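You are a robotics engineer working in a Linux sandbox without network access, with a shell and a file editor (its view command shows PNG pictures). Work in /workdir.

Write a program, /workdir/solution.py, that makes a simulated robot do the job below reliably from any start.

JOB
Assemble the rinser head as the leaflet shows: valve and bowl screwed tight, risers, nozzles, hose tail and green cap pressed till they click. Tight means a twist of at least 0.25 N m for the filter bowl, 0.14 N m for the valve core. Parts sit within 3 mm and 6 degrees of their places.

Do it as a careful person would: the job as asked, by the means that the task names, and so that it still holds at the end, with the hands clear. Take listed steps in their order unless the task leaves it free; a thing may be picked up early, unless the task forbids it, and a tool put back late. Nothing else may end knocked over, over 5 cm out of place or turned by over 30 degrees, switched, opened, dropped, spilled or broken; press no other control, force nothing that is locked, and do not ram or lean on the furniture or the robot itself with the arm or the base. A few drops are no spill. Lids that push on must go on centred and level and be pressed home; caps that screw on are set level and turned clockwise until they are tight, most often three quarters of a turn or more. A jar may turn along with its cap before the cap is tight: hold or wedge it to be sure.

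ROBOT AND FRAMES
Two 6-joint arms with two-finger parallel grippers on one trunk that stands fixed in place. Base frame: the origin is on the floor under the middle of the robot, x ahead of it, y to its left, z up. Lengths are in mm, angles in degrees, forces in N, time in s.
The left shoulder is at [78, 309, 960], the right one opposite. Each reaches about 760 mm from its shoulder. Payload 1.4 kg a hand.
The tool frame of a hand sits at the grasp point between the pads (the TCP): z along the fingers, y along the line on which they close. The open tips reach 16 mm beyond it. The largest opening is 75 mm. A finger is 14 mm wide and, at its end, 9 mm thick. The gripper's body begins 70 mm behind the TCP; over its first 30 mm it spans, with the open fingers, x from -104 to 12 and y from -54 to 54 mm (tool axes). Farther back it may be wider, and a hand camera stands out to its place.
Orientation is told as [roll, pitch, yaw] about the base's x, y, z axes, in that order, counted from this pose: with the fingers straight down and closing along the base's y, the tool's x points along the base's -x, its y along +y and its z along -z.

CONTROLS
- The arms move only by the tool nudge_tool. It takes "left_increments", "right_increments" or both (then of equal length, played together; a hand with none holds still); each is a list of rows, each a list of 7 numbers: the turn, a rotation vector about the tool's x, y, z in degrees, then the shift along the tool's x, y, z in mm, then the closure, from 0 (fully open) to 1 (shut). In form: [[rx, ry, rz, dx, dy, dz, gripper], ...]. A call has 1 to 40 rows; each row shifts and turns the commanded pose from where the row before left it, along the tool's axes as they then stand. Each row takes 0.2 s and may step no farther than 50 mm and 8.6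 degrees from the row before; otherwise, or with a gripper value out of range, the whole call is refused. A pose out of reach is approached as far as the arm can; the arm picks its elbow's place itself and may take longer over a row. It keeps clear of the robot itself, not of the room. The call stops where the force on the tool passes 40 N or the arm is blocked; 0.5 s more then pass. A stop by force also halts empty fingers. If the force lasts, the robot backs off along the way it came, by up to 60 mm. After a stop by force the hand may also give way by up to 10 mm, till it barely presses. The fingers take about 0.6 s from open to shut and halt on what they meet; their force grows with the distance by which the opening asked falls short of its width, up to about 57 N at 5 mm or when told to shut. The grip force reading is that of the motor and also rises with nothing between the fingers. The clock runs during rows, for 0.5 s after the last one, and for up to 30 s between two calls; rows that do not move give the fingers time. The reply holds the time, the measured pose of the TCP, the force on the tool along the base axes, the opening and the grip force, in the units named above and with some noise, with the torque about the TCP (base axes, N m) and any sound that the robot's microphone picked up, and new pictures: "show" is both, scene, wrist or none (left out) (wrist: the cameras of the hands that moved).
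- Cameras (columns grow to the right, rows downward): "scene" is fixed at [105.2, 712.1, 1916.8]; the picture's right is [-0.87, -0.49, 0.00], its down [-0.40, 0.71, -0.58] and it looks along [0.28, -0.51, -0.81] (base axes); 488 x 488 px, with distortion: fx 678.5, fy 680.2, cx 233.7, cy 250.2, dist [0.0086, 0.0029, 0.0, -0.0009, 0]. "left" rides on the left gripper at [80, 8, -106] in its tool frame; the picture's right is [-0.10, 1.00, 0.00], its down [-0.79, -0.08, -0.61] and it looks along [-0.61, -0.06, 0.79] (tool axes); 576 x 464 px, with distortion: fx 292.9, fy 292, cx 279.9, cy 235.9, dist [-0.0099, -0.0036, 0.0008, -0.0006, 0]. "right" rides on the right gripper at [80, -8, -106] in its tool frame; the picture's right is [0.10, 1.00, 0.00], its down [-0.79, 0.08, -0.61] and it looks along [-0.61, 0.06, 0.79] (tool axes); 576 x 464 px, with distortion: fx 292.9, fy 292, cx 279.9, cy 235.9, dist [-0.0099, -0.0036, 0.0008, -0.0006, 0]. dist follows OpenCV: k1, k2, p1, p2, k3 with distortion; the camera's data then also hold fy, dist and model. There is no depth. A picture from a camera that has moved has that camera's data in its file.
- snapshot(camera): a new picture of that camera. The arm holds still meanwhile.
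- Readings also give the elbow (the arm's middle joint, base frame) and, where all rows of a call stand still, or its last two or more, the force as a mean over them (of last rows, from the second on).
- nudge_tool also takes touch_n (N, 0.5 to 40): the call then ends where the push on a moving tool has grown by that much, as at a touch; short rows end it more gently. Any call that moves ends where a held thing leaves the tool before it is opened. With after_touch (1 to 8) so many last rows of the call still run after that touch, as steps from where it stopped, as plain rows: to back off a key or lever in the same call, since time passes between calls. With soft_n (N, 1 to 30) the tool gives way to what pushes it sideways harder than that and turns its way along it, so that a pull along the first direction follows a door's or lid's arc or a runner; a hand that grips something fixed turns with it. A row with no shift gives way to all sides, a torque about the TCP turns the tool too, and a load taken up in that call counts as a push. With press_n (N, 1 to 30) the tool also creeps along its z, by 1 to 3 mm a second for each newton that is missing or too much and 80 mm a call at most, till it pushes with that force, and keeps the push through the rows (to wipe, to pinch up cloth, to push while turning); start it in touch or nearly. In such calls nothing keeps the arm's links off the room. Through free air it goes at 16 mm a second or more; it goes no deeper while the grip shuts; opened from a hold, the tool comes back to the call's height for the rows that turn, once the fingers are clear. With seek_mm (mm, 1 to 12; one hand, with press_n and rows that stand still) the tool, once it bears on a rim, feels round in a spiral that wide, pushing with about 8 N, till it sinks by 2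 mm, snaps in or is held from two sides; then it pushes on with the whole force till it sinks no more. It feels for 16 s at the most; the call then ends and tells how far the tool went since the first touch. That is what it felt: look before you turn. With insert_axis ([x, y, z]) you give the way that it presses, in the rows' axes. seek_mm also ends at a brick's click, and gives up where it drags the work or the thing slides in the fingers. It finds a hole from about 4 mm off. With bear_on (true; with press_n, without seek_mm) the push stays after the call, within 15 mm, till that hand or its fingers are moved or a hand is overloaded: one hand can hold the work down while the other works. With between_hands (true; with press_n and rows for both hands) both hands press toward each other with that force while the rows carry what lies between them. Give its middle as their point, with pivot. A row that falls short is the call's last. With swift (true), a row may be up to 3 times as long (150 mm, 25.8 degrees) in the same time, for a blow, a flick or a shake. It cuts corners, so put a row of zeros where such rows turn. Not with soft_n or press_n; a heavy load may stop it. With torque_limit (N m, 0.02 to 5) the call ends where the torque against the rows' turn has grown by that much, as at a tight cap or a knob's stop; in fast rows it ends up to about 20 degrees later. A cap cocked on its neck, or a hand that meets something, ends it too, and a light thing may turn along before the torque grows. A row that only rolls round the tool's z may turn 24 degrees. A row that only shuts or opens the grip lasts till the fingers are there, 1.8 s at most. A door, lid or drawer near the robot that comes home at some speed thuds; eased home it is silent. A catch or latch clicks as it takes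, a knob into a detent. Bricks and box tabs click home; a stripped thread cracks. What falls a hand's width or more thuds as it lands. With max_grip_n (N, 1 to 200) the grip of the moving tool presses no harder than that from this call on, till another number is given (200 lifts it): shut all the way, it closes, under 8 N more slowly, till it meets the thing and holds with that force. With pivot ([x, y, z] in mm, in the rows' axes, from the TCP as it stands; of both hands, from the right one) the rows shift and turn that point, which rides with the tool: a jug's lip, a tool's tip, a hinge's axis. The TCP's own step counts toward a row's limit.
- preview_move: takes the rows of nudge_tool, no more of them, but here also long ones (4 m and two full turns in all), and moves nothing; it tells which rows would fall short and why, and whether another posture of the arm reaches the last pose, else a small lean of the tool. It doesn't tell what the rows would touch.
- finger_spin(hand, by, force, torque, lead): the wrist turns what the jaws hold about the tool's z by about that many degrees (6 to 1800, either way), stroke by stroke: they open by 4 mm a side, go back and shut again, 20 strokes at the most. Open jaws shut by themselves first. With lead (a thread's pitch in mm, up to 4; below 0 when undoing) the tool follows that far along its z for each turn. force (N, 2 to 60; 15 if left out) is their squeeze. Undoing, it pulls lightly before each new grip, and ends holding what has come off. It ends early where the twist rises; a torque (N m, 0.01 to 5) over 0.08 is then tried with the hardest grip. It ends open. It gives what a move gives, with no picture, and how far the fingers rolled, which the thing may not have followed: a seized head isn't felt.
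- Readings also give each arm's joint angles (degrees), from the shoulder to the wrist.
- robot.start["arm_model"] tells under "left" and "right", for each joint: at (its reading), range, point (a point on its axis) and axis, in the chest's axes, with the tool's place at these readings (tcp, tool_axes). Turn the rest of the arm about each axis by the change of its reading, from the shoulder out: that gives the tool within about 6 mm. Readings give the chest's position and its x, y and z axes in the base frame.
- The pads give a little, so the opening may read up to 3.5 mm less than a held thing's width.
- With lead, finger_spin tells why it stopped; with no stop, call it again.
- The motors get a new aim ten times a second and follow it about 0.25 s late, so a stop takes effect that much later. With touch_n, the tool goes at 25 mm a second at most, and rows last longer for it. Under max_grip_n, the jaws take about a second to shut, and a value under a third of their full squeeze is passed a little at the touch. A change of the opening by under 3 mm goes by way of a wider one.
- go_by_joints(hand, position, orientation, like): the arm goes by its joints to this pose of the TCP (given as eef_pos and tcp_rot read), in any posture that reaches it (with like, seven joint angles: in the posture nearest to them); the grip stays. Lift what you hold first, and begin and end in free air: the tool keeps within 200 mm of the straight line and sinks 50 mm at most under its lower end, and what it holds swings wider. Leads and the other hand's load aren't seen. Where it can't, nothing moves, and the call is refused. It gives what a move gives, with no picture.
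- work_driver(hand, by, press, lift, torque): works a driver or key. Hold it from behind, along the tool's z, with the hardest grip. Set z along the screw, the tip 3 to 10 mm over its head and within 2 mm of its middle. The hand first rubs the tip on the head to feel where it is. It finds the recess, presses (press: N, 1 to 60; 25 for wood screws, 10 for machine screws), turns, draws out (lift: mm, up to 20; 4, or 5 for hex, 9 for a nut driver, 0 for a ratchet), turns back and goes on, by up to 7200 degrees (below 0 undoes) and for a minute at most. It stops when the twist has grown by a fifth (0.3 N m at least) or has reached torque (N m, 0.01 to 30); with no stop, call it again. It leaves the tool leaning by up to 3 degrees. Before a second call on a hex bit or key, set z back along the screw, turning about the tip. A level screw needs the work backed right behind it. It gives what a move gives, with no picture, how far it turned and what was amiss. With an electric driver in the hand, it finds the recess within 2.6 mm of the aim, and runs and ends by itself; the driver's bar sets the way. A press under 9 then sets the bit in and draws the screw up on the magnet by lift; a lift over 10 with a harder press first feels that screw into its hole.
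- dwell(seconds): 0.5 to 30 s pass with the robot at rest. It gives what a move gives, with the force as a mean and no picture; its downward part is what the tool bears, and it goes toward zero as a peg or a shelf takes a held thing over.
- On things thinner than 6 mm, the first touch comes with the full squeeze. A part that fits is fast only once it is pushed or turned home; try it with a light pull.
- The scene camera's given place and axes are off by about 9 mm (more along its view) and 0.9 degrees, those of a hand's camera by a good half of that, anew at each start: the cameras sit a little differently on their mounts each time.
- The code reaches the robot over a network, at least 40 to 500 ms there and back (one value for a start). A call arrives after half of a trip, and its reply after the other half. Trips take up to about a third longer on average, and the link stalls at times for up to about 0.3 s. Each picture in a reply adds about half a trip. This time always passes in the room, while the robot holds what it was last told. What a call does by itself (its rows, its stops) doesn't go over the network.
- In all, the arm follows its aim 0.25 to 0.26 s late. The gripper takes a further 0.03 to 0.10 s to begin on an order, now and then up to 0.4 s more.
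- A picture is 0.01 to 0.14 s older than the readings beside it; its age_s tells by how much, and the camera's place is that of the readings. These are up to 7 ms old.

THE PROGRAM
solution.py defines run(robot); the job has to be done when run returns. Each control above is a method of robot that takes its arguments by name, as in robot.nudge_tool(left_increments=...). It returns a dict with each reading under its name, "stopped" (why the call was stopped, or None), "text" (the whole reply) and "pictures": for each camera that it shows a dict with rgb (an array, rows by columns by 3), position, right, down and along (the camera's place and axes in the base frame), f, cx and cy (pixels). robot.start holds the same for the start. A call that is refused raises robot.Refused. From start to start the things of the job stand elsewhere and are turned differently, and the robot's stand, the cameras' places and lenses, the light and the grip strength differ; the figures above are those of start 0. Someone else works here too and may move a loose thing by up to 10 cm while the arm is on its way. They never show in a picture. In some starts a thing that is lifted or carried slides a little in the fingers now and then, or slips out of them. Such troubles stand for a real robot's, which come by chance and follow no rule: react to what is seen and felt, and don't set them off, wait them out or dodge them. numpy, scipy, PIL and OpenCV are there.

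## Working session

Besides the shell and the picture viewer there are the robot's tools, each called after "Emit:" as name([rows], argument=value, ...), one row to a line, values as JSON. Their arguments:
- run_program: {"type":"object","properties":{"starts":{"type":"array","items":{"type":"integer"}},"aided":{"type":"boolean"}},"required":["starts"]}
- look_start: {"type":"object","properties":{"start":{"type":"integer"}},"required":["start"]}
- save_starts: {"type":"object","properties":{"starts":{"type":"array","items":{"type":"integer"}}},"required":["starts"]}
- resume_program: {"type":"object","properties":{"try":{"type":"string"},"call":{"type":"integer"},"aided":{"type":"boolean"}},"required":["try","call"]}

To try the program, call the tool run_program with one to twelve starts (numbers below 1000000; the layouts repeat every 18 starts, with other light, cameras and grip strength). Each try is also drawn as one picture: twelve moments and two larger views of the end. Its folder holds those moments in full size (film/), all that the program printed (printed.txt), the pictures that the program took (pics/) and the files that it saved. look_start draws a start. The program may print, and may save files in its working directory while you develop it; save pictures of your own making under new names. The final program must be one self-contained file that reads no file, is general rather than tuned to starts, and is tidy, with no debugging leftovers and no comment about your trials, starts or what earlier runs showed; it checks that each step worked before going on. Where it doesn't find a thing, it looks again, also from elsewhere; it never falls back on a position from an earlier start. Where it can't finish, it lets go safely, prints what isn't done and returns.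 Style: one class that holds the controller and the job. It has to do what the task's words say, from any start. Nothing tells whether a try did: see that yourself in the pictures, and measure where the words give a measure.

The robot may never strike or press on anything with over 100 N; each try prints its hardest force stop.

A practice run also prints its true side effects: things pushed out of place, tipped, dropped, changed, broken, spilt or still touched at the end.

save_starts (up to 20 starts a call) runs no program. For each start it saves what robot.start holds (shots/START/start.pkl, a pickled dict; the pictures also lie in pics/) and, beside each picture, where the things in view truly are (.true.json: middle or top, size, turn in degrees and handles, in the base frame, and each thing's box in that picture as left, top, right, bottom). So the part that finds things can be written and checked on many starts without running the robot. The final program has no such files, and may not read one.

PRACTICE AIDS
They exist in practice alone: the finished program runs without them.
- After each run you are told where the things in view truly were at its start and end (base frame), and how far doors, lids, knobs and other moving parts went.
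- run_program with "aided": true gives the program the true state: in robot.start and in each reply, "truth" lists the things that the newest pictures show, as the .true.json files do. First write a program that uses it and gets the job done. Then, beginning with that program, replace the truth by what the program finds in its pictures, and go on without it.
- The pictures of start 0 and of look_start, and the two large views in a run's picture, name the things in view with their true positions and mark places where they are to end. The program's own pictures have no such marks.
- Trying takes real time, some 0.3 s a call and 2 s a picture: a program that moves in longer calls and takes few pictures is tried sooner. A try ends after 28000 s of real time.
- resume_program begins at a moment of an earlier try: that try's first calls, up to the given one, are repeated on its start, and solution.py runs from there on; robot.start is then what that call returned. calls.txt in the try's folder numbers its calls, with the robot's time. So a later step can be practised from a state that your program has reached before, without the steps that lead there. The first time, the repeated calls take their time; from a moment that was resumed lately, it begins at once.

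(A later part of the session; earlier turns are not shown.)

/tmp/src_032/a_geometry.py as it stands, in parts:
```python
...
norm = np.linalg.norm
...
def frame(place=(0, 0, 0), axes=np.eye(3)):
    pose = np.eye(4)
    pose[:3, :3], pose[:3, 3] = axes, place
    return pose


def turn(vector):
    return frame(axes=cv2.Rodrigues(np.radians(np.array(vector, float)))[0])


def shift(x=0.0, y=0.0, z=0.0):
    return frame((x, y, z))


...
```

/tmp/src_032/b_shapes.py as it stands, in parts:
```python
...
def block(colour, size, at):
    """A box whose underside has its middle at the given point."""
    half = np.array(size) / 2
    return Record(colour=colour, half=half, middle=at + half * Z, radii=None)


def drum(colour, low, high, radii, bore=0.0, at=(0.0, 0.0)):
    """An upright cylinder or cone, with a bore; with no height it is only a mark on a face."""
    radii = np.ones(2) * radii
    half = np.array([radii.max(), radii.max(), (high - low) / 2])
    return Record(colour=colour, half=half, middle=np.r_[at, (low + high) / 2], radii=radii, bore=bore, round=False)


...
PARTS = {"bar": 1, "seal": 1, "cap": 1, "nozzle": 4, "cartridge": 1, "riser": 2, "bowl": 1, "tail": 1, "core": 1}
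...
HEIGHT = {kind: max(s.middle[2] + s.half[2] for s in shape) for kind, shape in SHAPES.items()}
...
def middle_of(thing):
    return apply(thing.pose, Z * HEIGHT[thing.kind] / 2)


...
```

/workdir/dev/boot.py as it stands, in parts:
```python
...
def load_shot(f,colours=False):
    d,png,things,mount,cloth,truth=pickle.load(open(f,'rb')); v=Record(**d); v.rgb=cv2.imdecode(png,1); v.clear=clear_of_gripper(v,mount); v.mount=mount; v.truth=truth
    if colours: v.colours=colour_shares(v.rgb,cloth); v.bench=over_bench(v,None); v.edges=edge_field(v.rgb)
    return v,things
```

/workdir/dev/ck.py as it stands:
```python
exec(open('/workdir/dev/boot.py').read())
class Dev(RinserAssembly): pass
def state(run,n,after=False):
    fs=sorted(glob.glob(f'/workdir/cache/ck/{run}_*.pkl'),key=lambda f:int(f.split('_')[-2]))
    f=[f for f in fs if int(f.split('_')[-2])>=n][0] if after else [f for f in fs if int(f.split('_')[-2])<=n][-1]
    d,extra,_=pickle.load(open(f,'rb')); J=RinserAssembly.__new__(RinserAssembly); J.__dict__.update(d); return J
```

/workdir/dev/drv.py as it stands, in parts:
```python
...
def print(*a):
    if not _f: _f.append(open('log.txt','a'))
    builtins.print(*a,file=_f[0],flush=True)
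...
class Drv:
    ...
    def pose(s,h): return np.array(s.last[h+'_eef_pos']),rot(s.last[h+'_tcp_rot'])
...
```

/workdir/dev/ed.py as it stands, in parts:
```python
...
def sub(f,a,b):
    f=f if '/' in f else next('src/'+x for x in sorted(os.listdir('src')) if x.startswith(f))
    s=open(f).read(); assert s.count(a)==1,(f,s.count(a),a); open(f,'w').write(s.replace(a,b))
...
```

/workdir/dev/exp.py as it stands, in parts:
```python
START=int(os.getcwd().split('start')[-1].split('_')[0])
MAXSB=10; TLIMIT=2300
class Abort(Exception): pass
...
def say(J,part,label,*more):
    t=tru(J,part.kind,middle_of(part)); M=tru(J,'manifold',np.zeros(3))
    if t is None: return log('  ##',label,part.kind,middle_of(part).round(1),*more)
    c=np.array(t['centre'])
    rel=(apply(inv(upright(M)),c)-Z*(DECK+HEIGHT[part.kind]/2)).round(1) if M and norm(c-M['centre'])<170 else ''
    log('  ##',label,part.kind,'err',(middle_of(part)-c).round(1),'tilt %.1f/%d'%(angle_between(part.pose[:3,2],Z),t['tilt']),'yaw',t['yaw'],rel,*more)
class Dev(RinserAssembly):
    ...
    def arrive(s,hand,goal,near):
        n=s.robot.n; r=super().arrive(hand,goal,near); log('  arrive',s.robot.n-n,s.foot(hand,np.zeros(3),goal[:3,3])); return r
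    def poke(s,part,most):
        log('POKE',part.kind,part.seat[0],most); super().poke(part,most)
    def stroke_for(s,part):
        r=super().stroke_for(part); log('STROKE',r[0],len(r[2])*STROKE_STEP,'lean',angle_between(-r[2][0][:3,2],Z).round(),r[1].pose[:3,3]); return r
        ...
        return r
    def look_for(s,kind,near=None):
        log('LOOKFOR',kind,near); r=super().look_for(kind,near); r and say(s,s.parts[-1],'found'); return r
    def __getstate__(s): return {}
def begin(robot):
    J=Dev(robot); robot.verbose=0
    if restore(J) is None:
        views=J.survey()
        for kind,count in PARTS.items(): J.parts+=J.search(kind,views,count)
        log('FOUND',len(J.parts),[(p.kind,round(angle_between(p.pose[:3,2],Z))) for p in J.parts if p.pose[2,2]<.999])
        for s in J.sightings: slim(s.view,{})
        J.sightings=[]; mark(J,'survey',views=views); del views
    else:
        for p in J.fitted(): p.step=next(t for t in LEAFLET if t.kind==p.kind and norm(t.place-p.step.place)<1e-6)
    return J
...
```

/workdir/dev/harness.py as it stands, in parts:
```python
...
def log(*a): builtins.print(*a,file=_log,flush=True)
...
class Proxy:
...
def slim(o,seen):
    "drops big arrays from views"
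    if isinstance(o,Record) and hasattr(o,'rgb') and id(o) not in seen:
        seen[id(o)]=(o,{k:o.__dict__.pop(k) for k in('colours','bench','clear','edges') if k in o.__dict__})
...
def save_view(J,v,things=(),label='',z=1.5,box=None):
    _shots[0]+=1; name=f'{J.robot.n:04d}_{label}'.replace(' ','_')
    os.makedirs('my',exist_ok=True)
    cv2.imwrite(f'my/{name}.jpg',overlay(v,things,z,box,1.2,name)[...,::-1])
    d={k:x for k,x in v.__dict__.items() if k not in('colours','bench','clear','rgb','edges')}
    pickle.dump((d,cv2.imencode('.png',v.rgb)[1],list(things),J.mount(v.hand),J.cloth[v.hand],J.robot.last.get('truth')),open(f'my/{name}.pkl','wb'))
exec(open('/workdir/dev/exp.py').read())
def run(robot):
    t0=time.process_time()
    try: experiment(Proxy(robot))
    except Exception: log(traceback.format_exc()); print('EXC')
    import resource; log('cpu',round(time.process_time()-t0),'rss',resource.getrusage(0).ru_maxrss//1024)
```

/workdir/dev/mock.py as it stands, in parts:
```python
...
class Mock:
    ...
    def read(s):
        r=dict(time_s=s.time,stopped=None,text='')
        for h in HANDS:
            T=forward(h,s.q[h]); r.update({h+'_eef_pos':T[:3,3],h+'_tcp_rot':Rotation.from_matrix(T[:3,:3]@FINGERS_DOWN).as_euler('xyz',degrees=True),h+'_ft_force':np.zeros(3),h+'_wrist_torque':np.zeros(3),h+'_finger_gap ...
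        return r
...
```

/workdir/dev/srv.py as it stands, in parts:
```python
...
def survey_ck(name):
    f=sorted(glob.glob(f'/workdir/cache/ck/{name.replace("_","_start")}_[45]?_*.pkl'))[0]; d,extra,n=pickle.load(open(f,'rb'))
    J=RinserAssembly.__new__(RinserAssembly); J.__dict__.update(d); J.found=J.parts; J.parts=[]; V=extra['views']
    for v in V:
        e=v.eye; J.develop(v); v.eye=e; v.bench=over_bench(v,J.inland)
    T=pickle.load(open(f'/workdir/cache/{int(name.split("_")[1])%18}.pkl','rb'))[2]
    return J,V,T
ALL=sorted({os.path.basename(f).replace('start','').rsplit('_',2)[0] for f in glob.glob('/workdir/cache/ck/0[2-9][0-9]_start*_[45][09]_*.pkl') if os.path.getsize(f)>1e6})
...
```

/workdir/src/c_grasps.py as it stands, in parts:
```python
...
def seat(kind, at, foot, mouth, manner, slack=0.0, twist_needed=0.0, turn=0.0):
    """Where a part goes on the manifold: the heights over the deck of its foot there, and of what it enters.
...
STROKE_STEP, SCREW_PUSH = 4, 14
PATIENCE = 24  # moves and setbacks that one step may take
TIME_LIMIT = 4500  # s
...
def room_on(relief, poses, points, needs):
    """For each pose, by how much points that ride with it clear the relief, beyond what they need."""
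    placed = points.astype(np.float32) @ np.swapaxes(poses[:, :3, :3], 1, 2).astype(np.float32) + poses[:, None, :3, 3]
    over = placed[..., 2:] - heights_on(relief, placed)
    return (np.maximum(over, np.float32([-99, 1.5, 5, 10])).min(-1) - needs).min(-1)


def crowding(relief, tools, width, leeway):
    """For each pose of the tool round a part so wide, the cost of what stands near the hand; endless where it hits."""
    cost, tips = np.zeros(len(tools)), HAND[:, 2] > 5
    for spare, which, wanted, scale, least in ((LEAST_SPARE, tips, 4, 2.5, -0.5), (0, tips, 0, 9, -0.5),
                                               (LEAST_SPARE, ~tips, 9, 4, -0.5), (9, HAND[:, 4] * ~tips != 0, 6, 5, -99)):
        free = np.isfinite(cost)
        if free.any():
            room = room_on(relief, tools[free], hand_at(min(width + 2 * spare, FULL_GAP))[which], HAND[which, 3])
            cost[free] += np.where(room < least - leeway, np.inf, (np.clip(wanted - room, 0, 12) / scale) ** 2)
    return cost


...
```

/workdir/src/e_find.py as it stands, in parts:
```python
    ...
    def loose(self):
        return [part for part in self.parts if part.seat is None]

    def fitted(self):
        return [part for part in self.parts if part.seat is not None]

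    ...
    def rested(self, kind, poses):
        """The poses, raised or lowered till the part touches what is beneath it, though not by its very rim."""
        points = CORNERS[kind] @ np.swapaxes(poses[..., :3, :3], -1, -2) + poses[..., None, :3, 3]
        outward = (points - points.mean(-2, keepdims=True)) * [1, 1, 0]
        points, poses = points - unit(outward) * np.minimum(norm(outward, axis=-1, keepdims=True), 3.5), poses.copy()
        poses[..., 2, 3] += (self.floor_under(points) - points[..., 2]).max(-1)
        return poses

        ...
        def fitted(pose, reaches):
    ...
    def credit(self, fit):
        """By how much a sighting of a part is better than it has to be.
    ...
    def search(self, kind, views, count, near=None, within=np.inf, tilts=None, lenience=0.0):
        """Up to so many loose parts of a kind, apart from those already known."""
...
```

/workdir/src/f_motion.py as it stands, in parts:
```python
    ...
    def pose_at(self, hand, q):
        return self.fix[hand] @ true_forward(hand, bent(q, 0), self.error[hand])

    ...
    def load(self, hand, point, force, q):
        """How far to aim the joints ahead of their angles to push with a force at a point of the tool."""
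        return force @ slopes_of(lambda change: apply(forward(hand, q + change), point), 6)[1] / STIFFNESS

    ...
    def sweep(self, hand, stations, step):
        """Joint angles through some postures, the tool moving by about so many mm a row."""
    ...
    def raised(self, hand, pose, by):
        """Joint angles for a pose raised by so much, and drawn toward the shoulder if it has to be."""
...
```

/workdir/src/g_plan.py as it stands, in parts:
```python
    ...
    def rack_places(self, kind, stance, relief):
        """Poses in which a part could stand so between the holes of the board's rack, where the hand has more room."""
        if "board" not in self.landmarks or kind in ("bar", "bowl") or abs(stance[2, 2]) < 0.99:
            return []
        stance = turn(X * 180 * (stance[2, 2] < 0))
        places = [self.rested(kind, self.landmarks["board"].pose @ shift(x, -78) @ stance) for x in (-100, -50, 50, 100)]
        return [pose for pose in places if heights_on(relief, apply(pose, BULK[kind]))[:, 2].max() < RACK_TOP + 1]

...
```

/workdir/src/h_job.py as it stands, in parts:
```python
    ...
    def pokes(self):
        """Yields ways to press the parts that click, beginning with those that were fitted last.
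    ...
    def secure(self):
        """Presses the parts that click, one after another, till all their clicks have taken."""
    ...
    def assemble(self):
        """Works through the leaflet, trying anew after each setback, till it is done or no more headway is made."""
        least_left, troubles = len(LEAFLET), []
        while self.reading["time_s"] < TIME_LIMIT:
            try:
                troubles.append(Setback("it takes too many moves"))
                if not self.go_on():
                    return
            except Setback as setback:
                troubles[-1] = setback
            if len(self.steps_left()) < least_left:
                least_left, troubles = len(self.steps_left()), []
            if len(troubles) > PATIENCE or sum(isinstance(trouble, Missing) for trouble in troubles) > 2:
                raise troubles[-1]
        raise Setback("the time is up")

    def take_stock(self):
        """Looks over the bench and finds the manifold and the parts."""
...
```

```bash
cd /workdir; cat src/d_calib.py; head -30 src/a_geometry.py; awk 'length>120 {print FILENAME": "FNR": "$0}' src/*.py
```

```text
# ---------------------------------------------------------------- the controller and the job

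SIGHT_DOUBT = np.diag([0.15] * 3 + [0.003] * 3)


class RinserAssembly:
    """Finds the parts with the hand cameras and builds the rinser head from them."""

    def __init__(self, robot):
        self.robot, self.reading = robot, robot.start
        self.aim = {hand: self.tool_reading(hand) for hand in HANDS}
        self.gap = dict.fromkeys(HANDS, FULL_GAP)
        self.posture = {hand: self.joints(hand) for hand in HANDS}  # where the joints are meant to be
        self.sense = {hand: np.zeros(6) for hand in HANDS}  # the way that each joint last moved
        self.anchor = dict(self.posture)  # and where that took it
        self.bias = dict.fromkeys(HANDS, USUAL_BIAS)  # what the joints miss their aim by, hereabouts
        self.fix = dict.fromkeys(HANDS, np.eye(4))  # what the calibration is off by, hereabouts
        self.clicks = self.pops = 0  # clicks heard to take and still holding; those heard to let go
        self.excused = 0  # clicks that no pressing would bring
        self.shaken = self.checked = False  # whether what is built needs looking over; whether it has been, when done
        self.held = dict.fromkeys(HANDS)
        self.goal, self.spoilt = dict(PARK), {hand: [] for hand in HANDS}  # poses aimed at; those that went badly
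        self.error = {hand: np.zeros(15) for hand in HANDS}  # joint offsets, base shift, camera seat
        self.error_doubt, self.mount_seen, self.mount_told, self.cloth = {}, {}, {}, {}
        self.sightings, self.landmarks, self.parts = [], {}, []
        self.forgotten = []  # parts that turned out not to be where they were thought to be
        self.inland = None  # a map of how far each spot lies inside the table's edge

    # ------------------------------------------------------------ calibration

    def tool_reading(self, hand):
        axes = Rotation.from_euler("xyz", self.reading[hand + "_tcp_rot"], degrees=True).as_matrix()
        return frame(self.reading[hand + "_eef_pos"], axes @ FINGERS_DOWN)

    def joints(self, hand):
        return np.delete(np.array(self.reading[hand + "_joint angles"], float), 2)

    def links(self, hand):
        return bent(self.joints(hand), inverse(hand, self.aim[hand]) - self.joints(hand))

    def tool(self, hand):
        """Where the tool truly is."""
        rounding = inv(forward(hand, self.joints(hand))) @ self.tool_reading(hand)
        return self.fix[hand] @ true_forward(hand, self.links(hand), self.error[hand]) @ rounding

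    def mount(self, hand):
        return self.mount_told[hand] @ twist(self.error[hand][9:])

    def raw_view(self, hand):
        picture = self.reading["pictures"][hand]
        left, _, right = np.linalg.svd(np.array([picture["right"], picture["down"], picture["along"]], float).T)
        told = frame(picture["position"], left @ right)
        return Record(hand=hand, rgb=np.ascontiguousarray(picture["rgb"]), dist=picture["dist"], q=self.links(hand),
                      focal=np.array([picture["f"], picture["fy"]]), centre=np.array([picture["cx"], picture["cy"]]),
                      gap=self.reading[hand + "_finger_gap"], on_tool=inv(self.tool_reading(hand)) @ told,
                      on_arm=inv(forward(hand, self.joints(hand))) @ told)

    def eye_of(self, view, change=np.zeros(15)):
        error = self.error[view.hand] + change
        return self.fix[view.hand] @ true_forward(view.hand, view.q, error) @ view.on_arm @ twist(error[9:])

    def eye_doubt(self, view):
        """Covariances of the camera's pose: from the arm's unknown error, and from the play of its joints."""
        back = inv(self.eye_of(view))
        slopes = slopes_of(lambda change: untwist(back @ self.eye_of(view, change)), 15)[1]
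        play = slopes[:, :6] * JOINT_PLAY
        return slopes @ self.error_doubt[view.hand] @ slopes.T, play @ play.T + SIGHT_DOUBT

    def develop(self, view):
        """Adds to a raw view the camera's true pose, the hand's outline and the colours."""
        view.eye, view.clear = self.eye_of(view), clear_of_gripper(view, self.mount(view.hand))
        cloth, usual = cloth_colour(view), self.cloth[view.hand]
        exposure = 0 if cloth is None or np.ptp(cloth - usual) > 0.06 else np.clip((cloth - usual).mean(), -0.4, 0.4)
        view.colours, view.edges = colour_shares(view.rgb, usual + exposure), edge_field(view.rgb)
        view.bench = over_bench(view, self.inland, FAR_SIDE + 3 * (self.far_side() - FAR_SIDE))
        return view

    def know_camera(self, views):
        """Learns a hand camera's seat and colour cast from its first raw views."""
        hand, first = views[0].hand, views[0].on_tool
        self.mount_told[hand] = first @ twist(np.mean([untwist(inv(first) @ view.on_tool) for view in views], 0))
        self.mount_seen[hand] = fit_mount(views, self.mount_told[hand])
        self.error[hand][9:] = self.mount_seen[hand][0]
        for view in views:
            view.eye, view.clear = self.eye_of(view), clear_of_gripper(view, self.mount(hand))
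        self.cloth[hand] = np.median([c for c in map(cloth_colour, views) if c is not None], 0)
        self.adjust()

    def adjust(self):
        """One least-squares step for both arms' errors and the landmarks' poses, from all sightings."""
        size = 15 * len(HANDS) + 3 * len(LANDMARKS)
        information, pull = np.eye(size) * 1e-4, np.zeros(size)
        for k, hand in enumerate(HANDS):
            arm, seat = slice(15 * k, 15 * k + 9), slice(15 * k + 9, 15 * k + 15)
            seen, weight = self.mount_seen.get(hand, (np.zeros(6), np.eye(6)))
            information[arm, arm] += error_prior(hand)
            information[seat, seat] += weight
            pull[arm] -= error_prior(hand) @ self.error[hand][:9]
            pull[seat] -= weight @ (self.error[hand][9:] - seen)
        for sighting in self.sightings:
            def miss(change):
                pose = self.landmarks[sighting.kind].pose @ planar(*change[15:17], 0, change[17])
                return untwist(inv(self.eye_of(sighting.view, change[:15])) @ pose @ inv(sighting.pose))

            now, slopes = slopes_of(miss, 18)
            play = slopes[:, :6] * JOINT_PLAY
            weight = inv(sighting.doubt + play @ play.T + SIGHT_DOUBT)
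            if sighting.weighed:
                weight /= max(1, now @ weight @ now / 12)
            sighting.weighed = True
            index = np.r_[15 * HANDS.index(sighting.view.hand) + np.arange(15),
                          30 + 3 * LANDMARKS.index(sighting.kind) + np.arange(3)]
            information[np.ix_(index, index)] += slopes.T @ weight @ slopes
            pull[index] -= slopes.T @ weight @ now
        doubt = inv(information)
        step = doubt @ pull
        for k, hand in enumerate(HANDS):
            mine = slice(15 * k, 15 * k + 15)
            self.error[hand], self.error_doubt[hand] = self.error[hand] + step[mine], doubt[mine, mine]
        for kind, (x, y, yaw) in zip(LANDMARKS, step[30:].reshape(-1, 3)):
            if kind in self.landmarks:
                self.landmarks[kind].pose = self.landmarks[kind].pose @ planar(x, y, 0, yaw)

    def sight(self, shape, view, guess, doubt, reaches, screens=()):
        """Measures a landmark's full pose from one view, whose own pose has that doubt."""
        return fit_shape(shape, [view], lambda x: view.eye @ twist(x) @ inv(view.eye) @ guess,
                         doubt, reaches, screens)

    def add_sighting(self, kind, view):
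        """Looks for a landmark in a view, and improves the calibration if it shows well."""
        view.eye, known = self.eye_of(view), self.landmarks.get(kind)
        doubt = 4 * sum(self.eye_doubt(view))
        if known and np.trace(doubt[3:, 3:]) < 4:
            guesses = [known.pose]
        else:
            guesses = search_flat(kind, view, known and known.pose)
        guesses = [pose for pose in guesses if marks_shown(kind, view, pose) >= 4]
        doubt = doubt + np.diag([9, 9, 9, 0.1, 0.1, 0.1])
        fits = [(self.sight(SHAPES[kind], view, pose, doubt, (14, 7, 4, 3, 2)), pose) for pose in guesses]
        if not fits:
            return
        fit, guess = max(fits, key=lambda pair: pair[0].matched)
        fit = self.sight(SHAPES[kind], view, fit.pose, [20, 20, 20, 4, 4, 4], (1.5, 1.5))
        if fit.matched > 60 and fit.quality > 0.45:
            self.landmarks.setdefault(kind, Record(kind=kind, pose=guess, lost=False))
            self.sightings.append(Record(view=view, kind=kind, pose=inv(view.eye) @ fit.pose, doubt=fit.doubt,
                                         weighed=False))
            self.adjust()

    def calibrate(self, views):
        """Finds the manifold and the board in the views and learns from them where the hands truly are."""
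        def coverage(pair):
            slab = SHAPES[pair[0]][0]
            share = plan_view(pair[1], slab.colour, TABLE + slab.middle[2] + slab.half[2], 8.0)[1]
            return cv2.blur(share, (33, 33)).max() / slab.half[0] / slab.half[1]

        for kind, view in sorted(itertools.product(LANDMARKS, views), key=coverage, reverse=True):
            self.add_sighting(kind, view)
        self.adjust()
        for view in views:
            view.eye = self.eye_of(view)
            information, pull = inv(self.eye_doubt(view)[1]), np.zeros(6)
            for sighting in (s for s in self.sightings if s.view is view):
                weight = inv(sighting.doubt + SIGHT_DOUBT)
                information += weight
                pull += weight @ untwist(inv(view.eye) @ self.landmarks[sighting.kind].pose @ inv(sighting.pose))
            view.eye = view.eye @ twist(np.linalg.solve(information, pull))
        self.map_table(views)

    def map_table(self, views):
        """Maps the table's outline from where the views agree on the cloth."""
        cloth, seen = np.sum([plan_view(view, "cloth", TABLE, 4.0)[1:] for view in views], 0)
        cloth = cv2.morphologyEx(np.uint8(cloth > 0.75 * seen), cv2.MORPH_OPEN, np.ones((5, 5)))
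        table = cv2.fillConvexPoly(np.uint8(seen == 0), cv2.convexHull(cv2.findNonZero(cloth)), 1)
        self.inland = 4 * cv2.distanceTransform(table, cv2.DIST_L2, 3)
        for view in views:
            view.bench = over_bench(view, self.inland)

import itertools
import re
from types import SimpleNamespace as Record

import cv2
import numpy as np
from scipy.optimize import least_squares
from scipy.spatial.transform import Rotation

# ---------------------------------------------------------------- frames (4 x 4, mm and degrees)

X, Y, Z = np.eye(3)
HANDS = ("left", "right")
FINGERS_DOWN = np.diag([-1.0, 1.0, -1.0])
inv = np.linalg.inv
norm = np.linalg.norm


def unit(v):
    v = np.asarray(v, float)
    return v / np.maximum(norm(v, axis=-1, keepdims=True), 1e-9)


def frame(place=(0, 0, 0), axes=np.eye(3)):
    pose = np.eye(4)
    pose[:3, :3], pose[:3, 3] = axes, place
    return pose


def turn(vector):
src/b_shapes.py: 41:     "bar": [block("blue", (195.4, 25.4, 25.4), (0, 0, 0.3)), *(drum("navy", 26, 26, 5.35, 0, (x, 0)) for x in BAR_HOLES)],
src/b_shapes.py: 116:             yield end + size * spokes, np.cross(Z, spokes), solid.middle - end - (2 * size - radius - solid.bore) * spokes
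src/c_grasps.py: 171:                                                (LEAST_SPARE, ~tips, 9, 4, -0.5), (9, HAND[:, 4] * ~tips != 0, 6, 5, -99)):
src/c_vision.py: 281:         cv2.fillConvexPoly(mask, cv2.convexHull(np.round(np.clip(pixels, -2e3, 4e3) * 8).astype(np.int32)), 255, shift=3)
src/e_find.py: 86:             rows = [places @ turn(Z * yaw) @ frame(-middle) @ pose for yaw in ((0,) if pose[2, 2] > 0.99 else (-9, 0, 9))]
src/f_motion.py: 91:         """Notes that the pose which a hand is making for has gone badly, so that plans avoid it; returns the setback."""
src/f_motion.py: 128:         """Takes the joints to be where they are meant to be, with nothing learnt; returns an aim that leaves them so."""
src/f_motion.py: 206:             stations = [self.raised(hand, start, max(level - start[2, 3], 0)), self.raised(hand, goal, max(level - goal[2, 3], 0))]
src/f_motion.py: 208:             room = room_on(relief, np.array([self.pose_at(hand, q) for q in self.sweep(hand, stations, 15)]), points, needs)
src/g_plan.py: 49:         places = [self.rested(kind, self.landmarks["board"].pose @ shift(x, -78) @ stance) for x in (-100, -50, 50, 100)]
src/h_job.py: 225:         self.arrive(hand, shift(z=-BITE.get(part.kind, 0)) @ goal, np.array(GRASP_LEEWAY.get(part.kind, (2.2, 2.5, 3.5))))
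```

```bash
cd /workdir; export OMP_NUM_THREADS=1 OPENBLAS_NUM_THREADS=1; sed -n 108,120p src/b_shapes.py; sed -n 274,284p src/c_vision.py; cat > /tmp/e.py <<'EOF'
exec(open('/workdir/dev/ed.py').read())
sub('b_',"""    "bar": [block("blue", (195.4, 25.4, 25.4), (0, 0, 0.3)), *(drum(""","""    "bar": [block("blue", (195.4, 25.4, 25.4), (0, 0, 0.3)),
            *(drum(""")
sub('c_grasps',"""    for spare, which, wanted, scale, least in ((LEAST_SPARE, tips, 4, 2.5, -0.5), (0, tips, 0, 9, -0.5),
                                               (LEAST_SPARE, ~tips, 9, 4, -0.5), (9, HAND[:, 4] * ~tips != 0, 6, 5, -99)):
""","""    checks = ((LEAST_SPARE, tips, 4, 2.5, -0.5), (0, tips, 0, 9, -0.5), (LEAST_SPARE, ~tips, 9, 4, -0.5),
              (9, HAND[:, 4] * ~tips != 0, 6, 5, -99))
    for spare, which, wanted, scale, least in checks:
""")
sub('c_grasps',"PATIENCE = 24","PATIENCE = 36")
sub('e_',"""            rows = [places @ turn(Z * yaw) @ frame(-middle) @ pose for yaw in ((0,) if pose[2, 2] > 0.99 else (-9, 0, 9))]
""","""            yaws = (0,) if pose[2, 2] > 0.99 else (-9, 0, 9)
            rows = [places @ turn(Z * yaw) @ frame(-middle) @ pose for yaw in yaws]
""")
sub('f_','"""Notes that the pose which a hand is making for has gone badly, so that plans avoid it; returns the setback."""','"""Notes that the pose a hand is making for has gone badly, so that plans avoid it; returns the setback."""')
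sub('f_','"""Takes the joints to be where they are meant to be, with nothing learnt; returns an aim that leaves them so."""','"""Takes the joints to be where they are meant to be, with nothing learnt; returns an aim that keeps them so."""'.replace('with nothing learnt','nothing learnt'))
sub('f_',"""            stations = [self.raised(hand, start, max(level - start[2, 3], 0)), self.raised(hand, goal, max(level - goal[2, 3], 0))]
""","""            stations = [self.raised(hand, pose, max(level - pose[2, 3], 0)) for pose in (start, goal)]
""")
sub('f_',"""            room = room_on(relief, np.array([self.pose_at(hand, q) for q in self.sweep(hand, stations, 15)]), points, needs)
""","""            poses = np.array([self.pose_at(hand, q) for q in self.sweep(hand, stations, 15)])
            room = room_on(relief, poses, points, needs)
""")
sub('g_',"""        stance = turn(X * 180 * (stance[2, 2] < 0))
        places = [self.rested(kind, self.landmarks["board"].pose @ shift(x, -78) @ stance) for x in (-100, -50, 50, 100)]
""","""        board, stance = self.landmarks["board"].pose, turn(X * 180 * (stance[2, 2] < 0))
        places = [self.rested(kind, board @ shift(x, -78) @ stance) for x in (-100, -50, 50, 100)]
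""")
sub('h_',"""        self.arrive(hand, shift(z=-BITE.get(part.kind, 0)) @ goal, np.array(GRASP_LEEWAY.get(part.kind, (2.2, 2.5, 3.5))))
""","""        leeway = np.array(GRASP_LEEWAY.get(part.kind, (2.2, 2.5, 3.5)))
        self.arrive(hand, shift(z=-BITE.get(part.kind, 0)) @ goal, leeway)
""")
f='dev/exp.py'
sub(f,"MAXSB=10; TLIMIT=2300","MAXSB=14; TLIMIT=2900")
sub(f,"""    def poke(s,part,most):
        log('POKE',part.kind,part.seat[0],most); super().poke(part,most)
""","""    def poke(s,top,most,*a):
        log('POKE',min(s.fitted(),key=lambda p:norm(p.seat+Z*HEIGHT[p.kind]-top)).kind,top.round(),most); super().poke(top,most,*a)
    def flatten(s,seal,view):
        v=super().flatten(seal,view); say(s,seal,'FLAT'); save_view(s,v,[(seal.kind,seal.pose)],'flat'); return v
    def look_again(s,part):
        n=len(s.parts); log('LOOKFOR',part.kind,'again',middle_of(part).round()); super().look_again(part)
        say(s,s.parts[-1],'found','%.2f'%s.credit(s.parts[-1])) if len(s.parts)==n else log('  none')
""")
sub(f,"""    def look_for(s,kind,near=None):
        log('LOOKFOR',kind,near); r=super().look_for(kind,near); r and say(s,s.parts[-1],'found'); return r
""","""    def look_for(s,kind):
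        log('LOOKFOR',kind,'all'); r=super().look_for(kind); r and say(s,s.parts[-1],'found'); return r
    def survey(s):
        s._views=super().survey(); return s._views
""")
sub(f,"""        views=J.survey()
        for kind,count in PARTS.items(): J.parts+=J.search(kind,views,count)
""","""        J.take_stock(); views=J.__dict__.pop('_views')
""")
sub(f,"""        for s in J.sightings: slim(s.view,{})
        J.sightings=[]; mark""","""        mark""")
sub('dev/srv.py',"J.found=J.parts;","J.forgotten=[]; J.found=J.parts;")
sub('dev/ck.py',"J.__dict__.update(d);","J.forgotten=[]; J.pops=0; J.__dict__.update(d);")
EOF
python3 /tmp/e.py; awk 'length>120 {print FILENAME": "FNR": "$0}' src/*.py
```

```text
        cord, tangents = solid.middle + ring(40) * (solid.bore + solid.half[2]), np.cross(Z, ring(40))
        for aside in np.multiply.outer((-1, 1), unit(np.cross(tangents, eye - cord))):
            yield cord + solid.half[2] * aside, tangents, -aside
        return
    ends = [solid.middle - Z * solid.half[2], solid.middle + Z * solid.half[2]]
    for end, radius in list(zip(ends, solid.radii))[:2 if solid.half[2] else 1]:
        for size in filter(None, (radius, solid.bore)):
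            spokes = ring(int(np.clip(2.5 * size, 12, 40)))
            yield end + size * spokes, np.cross(Z, spokes), solid.middle - end - (2 * size - radius - solid.bore) * spokes
    local = eye - solid.middle
    if solid.half[2] > 2:
        slope = (solid.radii[1] - solid.radii[0]) / (2 * solid.half[2])
        grazing = (solid.radii.mean() + slope * local[2]) / max(norm(local[:2]), 1e-6)


def silhouette(kind, pose, view, corner, size, zoom=4):
    """How much of each pixel in a window of the view a part covers."""
    mask = np.zeros((size * zoom,) * 2, np.uint8)
    for solid in (s for s in SHAPES[kind] if s.half[2] > 0):
        pixels = (pixels_of(view, apply(pose, hull_of(solid))) - corner + 0.5) * zoom - 0.5
        cv2.fillConvexPoly(mask, cv2.convexHull(np.round(np.clip(pixels, -2e3, 4e3) * 8).astype(np.int32)), 255, shift=3)
    return cv2.resize(mask, (size, size), interpolation=cv2.INTER_AREA) / 255


src/b_shapes.py: 117:             yield end + size * spokes, np.cross(Z, spokes), solid.middle - end - (2 * size - radius - solid.bore) * spokes
src/c_vision.py: 281:         cv2.fillConvexPoly(mask, cv2.convexHull(np.round(np.clip(pixels, -2e3, 4e3) * 8).astype(np.int32)), 255, shift=3)
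```

```bash
cd /workdir; export OMP_NUM_THREADS=1 OPENBLAS_NUM_THREADS=1; cat > /tmp/e.py <<'EOF'
exec(open('/workdir/dev/ed.py').read())
sub('b_',"""            yield end + size * spokes, np.cross(Z, spokes), solid.middle - end - (2 * size - radius - solid.bore) * spokes
""","""            inward = solid.middle - end - (2 * size - radius - solid.bore) * spokes
            yield end + size * spokes, np.cross(Z, spokes), inward
""")
sub('c_vision',"""        cv2.fillConvexPoly(mask, cv2.convexHull(np.round(np.clip(pixels, -2e3, 4e3) * 8).astype(np.int32)), 255, shift=3)
""","""        hull = cv2.convexHull(np.round(np.clip(pixels, -2e3, 4e3) * 8).astype(np.int32))
        cv2.fillConvexPoly(mask, hull, 255, shift=3)
""")
sub('h_',"""                troubles[-1] = setback
""","""                troubles[-1] = setback
                print(f"At {self.reading['time_s']:.0f} s {setback}.")
""")
s=open('src/a_geometry.py').read()
open('src/a_geometry.py','w').write('''"""Assembles the rinser head with two soft arms and their hand cameras.

The hands first look over the bench. The manifold and the parts board serve as landmarks from which the errors of the
arms and cameras are learnt, and the parts are found by fitting their shapes to the pictures. Then the leaflet is
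worked through in its order. Each part is looked at before it is taken, in the fingers, and in its seat; a part that
lies badly is turned up first. Clicks are counted by ear, and the screwed parts are turned till their twist is high
enough. After a setback the program looks again and tries anew.
"""
'''+s)
EOF
python3 /tmp/e.py; python3 dev/lint.py; cat > /tmp/t.py <<'EOF'
exec(open('/workdir/dev/srv.py').read().split("if __name__")[0])
for name in sys.argv[1:]:
    t0=time.time(); J,V,T=survey_ck(name); J.survey=lambda: V; J.take_stock()
    bad=[(p.kind,middle_of(p).round()) for p in J.parts if not any(t['kind']==p.kind and norm(middle_of(p)-t['centre'])<12 for t in T)]
    print(name,len(J.parts),'bad',bad,'min credit %.2f'%min(map(J.credit,J.parts)),'%.0fs'%(time.time()-t0),flush=True)
EOF
python3 /tmp/t.py 032_27 032_26 032_19 032_28; python3 -c "
exec(open('/workdir/dev/srv.py').read().split('if __name__')[0]); print(ALL)"
```

```text
unused globals []
undefined attrs set() unused {'work'}
long [] lines 2407
032_27 13 bad [] min credit 0.14 65s
032_26 13 bad [] min credit -0.07 36s
032_19 13 bad [] min credit 0.12 65s
032_28 13 bad [] min credit 0.07 30s
['026_0', '026_13', '026_16', '026_3', '026_4', '026_6', '026_8', '026_9', '027_0', '027_13', '027_16', '027_3', '027_4', '027_5', '027_8', '027_9', '029_1', '029_10', '029_11', '029_12', '029_14', '029_15', '029_17', '029_2', '029_5', '029_6', '029_7', '029_9', '032_18', '032_19', '032_20', '032_21', '032_22', '032_23', '032_24', '032_25', '032_26', '032_27', '032_28', '032_29']
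```

```bash
cd /workdir; export OMP_NUM_THREADS=1 OPENBLAS_NUM_THREADS=1; cat dev/mock.py | head -40; ls runs/032_start18*/my | grep -i seal; ls runs/032_start2*/my/*fitted_seal.pkl; ls cache/ck | grep 032_start20
```

```text
"smoke test of motion experiments: python3 dev/mock.py (kinematic arm with deadband and tolerant IK)"
import os; os.makedirs('/tmp/mock_start3',exist_ok=True); os.chdir('/tmp/mock_start3'); open('log.txt','w')
exec(open('/workdir/dev/harness.py').read())
class Mock:
    class Refused(Exception): pass
    def __init__(s):
        s.q={h:inverse(h,PARK[h]) for h in HANDS}; s.t=dict(s.q); s.aim=dict(PARK); s.time=0; s.start=s.read()
    def read(s):
        r=dict(time_s=s.time,stopped=None,text='')
        for h in HANDS:
            T=forward(h,s.q[h]); r.update({h+'_eef_pos':T[:3,3],h+'_tcp_rot':Rotation.from_matrix(T[:3,:3]@FINGERS_DOWN).as_euler('xyz',degrees=True),h+'_ft_force':np.zeros(3),h+'_wrist_torque':np.zeros(3),h+'_finger_gap':30,h+'_finger_force':0,h+'_joint angles':np.insert(s.q[h],2,0)})
        return r
    def go_by_joints(s,hand,position,orientation,like):
        h=hand; s.aim[h]=frame(position,Rotation.from_euler('xyz',orientation,degrees=True).as_matrix()@FINGERS_DOWN); s.t[h]=inverse(h,s.aim[h])
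        s.q[h]=np.clip(s.q[h],s.t[h]-JOINT_LAG*1.1,s.t[h]+JOINT_LAG*.9); return s.read()
    def nudge_tool(s,**k):
        for h in HANDS:
            for row in k.get(h+'_increments',[]):
                assert norm(row[:3])<=8.6 and norm(row[3:6])<=50
                st=np.roll(row[:6],3)
                for f in (.5,1):
                    A=s.aim[h]@twist(st*f)
                    for _ in range(30):
                        e,Jm=slopes_of(lambda c:untwist(inv(A)@forward(h,s.t[h]+c))*np.r_[[1e-3]*3,[np.pi/180]*3],6); Jm=Jm*180/np.pi
                        if norm(e[:3])<1e-3 and norm(e[3:])<.008: break
                        s.t[h]=s.t[h]-np.degrees(Jm.T@np.linalg.solve(Jm@Jm.T+.01*np.eye(6),e))
                    s.q[h]=np.clip(s.q[h],s.t[h]-JOINT_LAG*1.1,s.t[h]+JOINT_LAG*.9)
                s.aim[h]=A; s.time+=.2
        s.time+=.7; return s.read()
run(Mock()); print(open('log.txt').read()[-3000:])
0469_look_seal.jpg
0469_look_seal.pkl
0479_held_seal.jpg
0479_held_seal.pkl
0482_held_seal.jpg
0482_held_seal.pkl
0496_look_seal.jpg
0496_look_seal.pkl
0505_held_seal.jpg
0505_held_seal.pkl
0508_held_seal.jpg
0508_held_seal.pkl
0512_held_seal.jpg
0512_held_seal.pkl
0522_fitted_seal.jpg
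0522_fitted_seal.pkl
runs/032_start20/my/0449_fitted_seal.pkl
runs/032_start21/my/0526_fitted_seal.pkl
runs/032_start22/my/0521_fitted_seal.pkl
runs/032_start23/my/0791_fitted_seal.pkl
runs/032_start24/my/0479_fitted_seal.pkl
runs/032_start25/my/0620_fitted_seal.pkl
runs/032_start26/my/0573_fitted_seal.pkl
runs/032_start28/my/0833_fitted_seal.pkl
runs/032_start29/my/0616_fitted_seal.pkl
032_start20_109_5831.npy
032_start20_109_5831.pkl
032_start20_171_5831.npy
032_start20_171_5831.pkl
032_start20_255_5831.npy
032_start20_255_5831.pkl
032_start20_289_5831.npy
032_start20_289_5831.pkl
032_start20_322_5831.npy
032_start20_322_5831.pkl
032_start20_354_5831.npy
032_start20_354_5831.pkl
032_start20_414_5831.npy
032_start20_414_5831.pkl
032_start20_450_5831.npy
032_start20_450_5831.pkl
032_start20_482_5831.npy
032_start20_482_5831.pkl
032_start20_49_5831.npy
032_start20_49_5831.pkl
032_start20_632_5831.npy
032_start20_632_5831.pkl
032_start20_833_5831.npy
032_start20_833_5831.pkl
032_start20_924_5831.npy
032_start20_924_5831.pkl
032_start20_997_5831.npy
032_start20_997_5831.pkl
```

```bash
cd /workdir; export OMP_NUM_THREADS=1 OPENBLAS_NUM_THREADS=1; cat > /tmp/t2.py <<'EOF'
src=open('/workdir/dev/mock.py').read().split("run(Mock())")[0]; exec(src)
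for run_,ck,shot in (('20',450,'0449'),('21',527,'0526'),('22',522,'0521'),('24',480,'0479'),('25',621,'0620'),('29',617,'0616')):
    f=min(glob.glob(f'/workdir/cache/ck/032_start{run_}_*.pkl'),key=lambda f:abs(int(f.split('_')[-2])-ck)); d,_,n=pickle.load(open(f,'rb'))
    J=Dev(Proxy(Mock())); J.robot.verbose=0; keep={k:getattr(J,k) for k in('aim','posture','anchor')}; J.__dict__.update(d); J.__dict__.update(keep)
    for p in J.fitted(): p.step=next(t for t in LEAFLET if t.kind==p.kind and norm(t.place-p.step.place)<1e-6); p.secured=False
    v,things=load_shot(glob.glob(f'/workdir/runs/032_start{run_}*/my/{shot}_fitted_seal.pkl')[0],True)
    J.picture=lambda h:v; J.take_bearings=lambda *a:True; J.notice_gaps=lambda v:None
    J.lower=lambda *a:None
    seal=[p for p in J.fitted() if p.kind=='seal'][0]; log('RUN',run_)
    try: J.flatten(seal,v)
    except Setback as e: log('SB',e)
log([ (np.round(w[0]).tolist(),*w[1:]) for w in J.pokes()][:8])
J.clicks=5; J.press=lambda *a: setattr(J,'clicks',6); J.secure(); log(J.excused)
p=J.loose()[0]; J.look_again(p); log(J.look_for(p.kind))
print(open('log.txt').read()[-3500:])
EOF
time python3 /tmp/t2.py
```

```text
RUN 20
  ## FLAT seal [431.  -75.9 766.7]
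RUN 21
  ## FLAT seal [ 383.6 -422.1  766.7]
RUN 22
  ## FLAT seal [ 457.5 -340.1  766.7]
RUN 24
  ## FLAT seal [ 541.1 -158.3  766.7]
RUN 25
POKE seal [ 88. -35.  39.] 8
POKE seal [ 88. -35.  39.] 8
POKE seal [ 88. -35.  39.] 8
   low 6:[0.  0.2 -4.6] press 5.5 [-0. -3.4 0.] clicks 6 / 6
  ## FLAT seal [ 507.5 -356.4  766.7]
RUN 29
  ## FLAT seal [454.1 -44.4 766.7]
[([25.0, 46.0, 103.0], 19, 0.0, np.float64(-0.0)), ([0.0, 46.0, 86.0], 14), ([-25.0, 46.0, 103.0], 19, 0.0, np.float64(0.0)), ([75.0, 46.0, 103.0], 19, 0.0, np.float64(-0.2)), ([-75.0, 46.0, 103.0], 19, 0.0, np.float64(0.2)), ([50.0, 46.0, 86.0], 19), ([-50.0, 46.0, 86.0], 19), ([25.0, 46.0, 103.0], 26, 0.0, np.float64(-0.0))]
POKE nozzle [ 25.  46. 103.] 19
POKE bar [ 0. 46. 86.] 14
POKE nozzle [-25.  46. 103.] 19
POKE nozzle [ 75.  46. 103.] 19
POKE nozzle [-75.  46. 103.] 19
POKE riser [50. 46. 86.] 19
POKE riser [-50.  46.  86.] 19
POKE nozzle [ 25.  46. 103.] 26
POKE nozzle [-25.  46. 103.] 26
POKE nozzle [ 75.  46. 103.] 26
0
LOOKFOR cap again [561.  67. 760.]
  ## found cap [565.2  76.7 759.4] 0.54
LOOKFOR cap all
False

real	0m55.518s
user	0m52.658s
sys	0m0.411s
```

```bash
cd /workdir; cat solution.py; rm -rf /tmp/src_033; cp -r src /tmp/src_033; df -h /workdir | tail -1; du -sh runs cache; ls cache/ck | wc -l
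```

```text
exec(open('/workdir/dev/harness.py').read())
/dev/vda        252G  6.5G   75G   8% /
3.1G	runs
1.9G	cache
634
```

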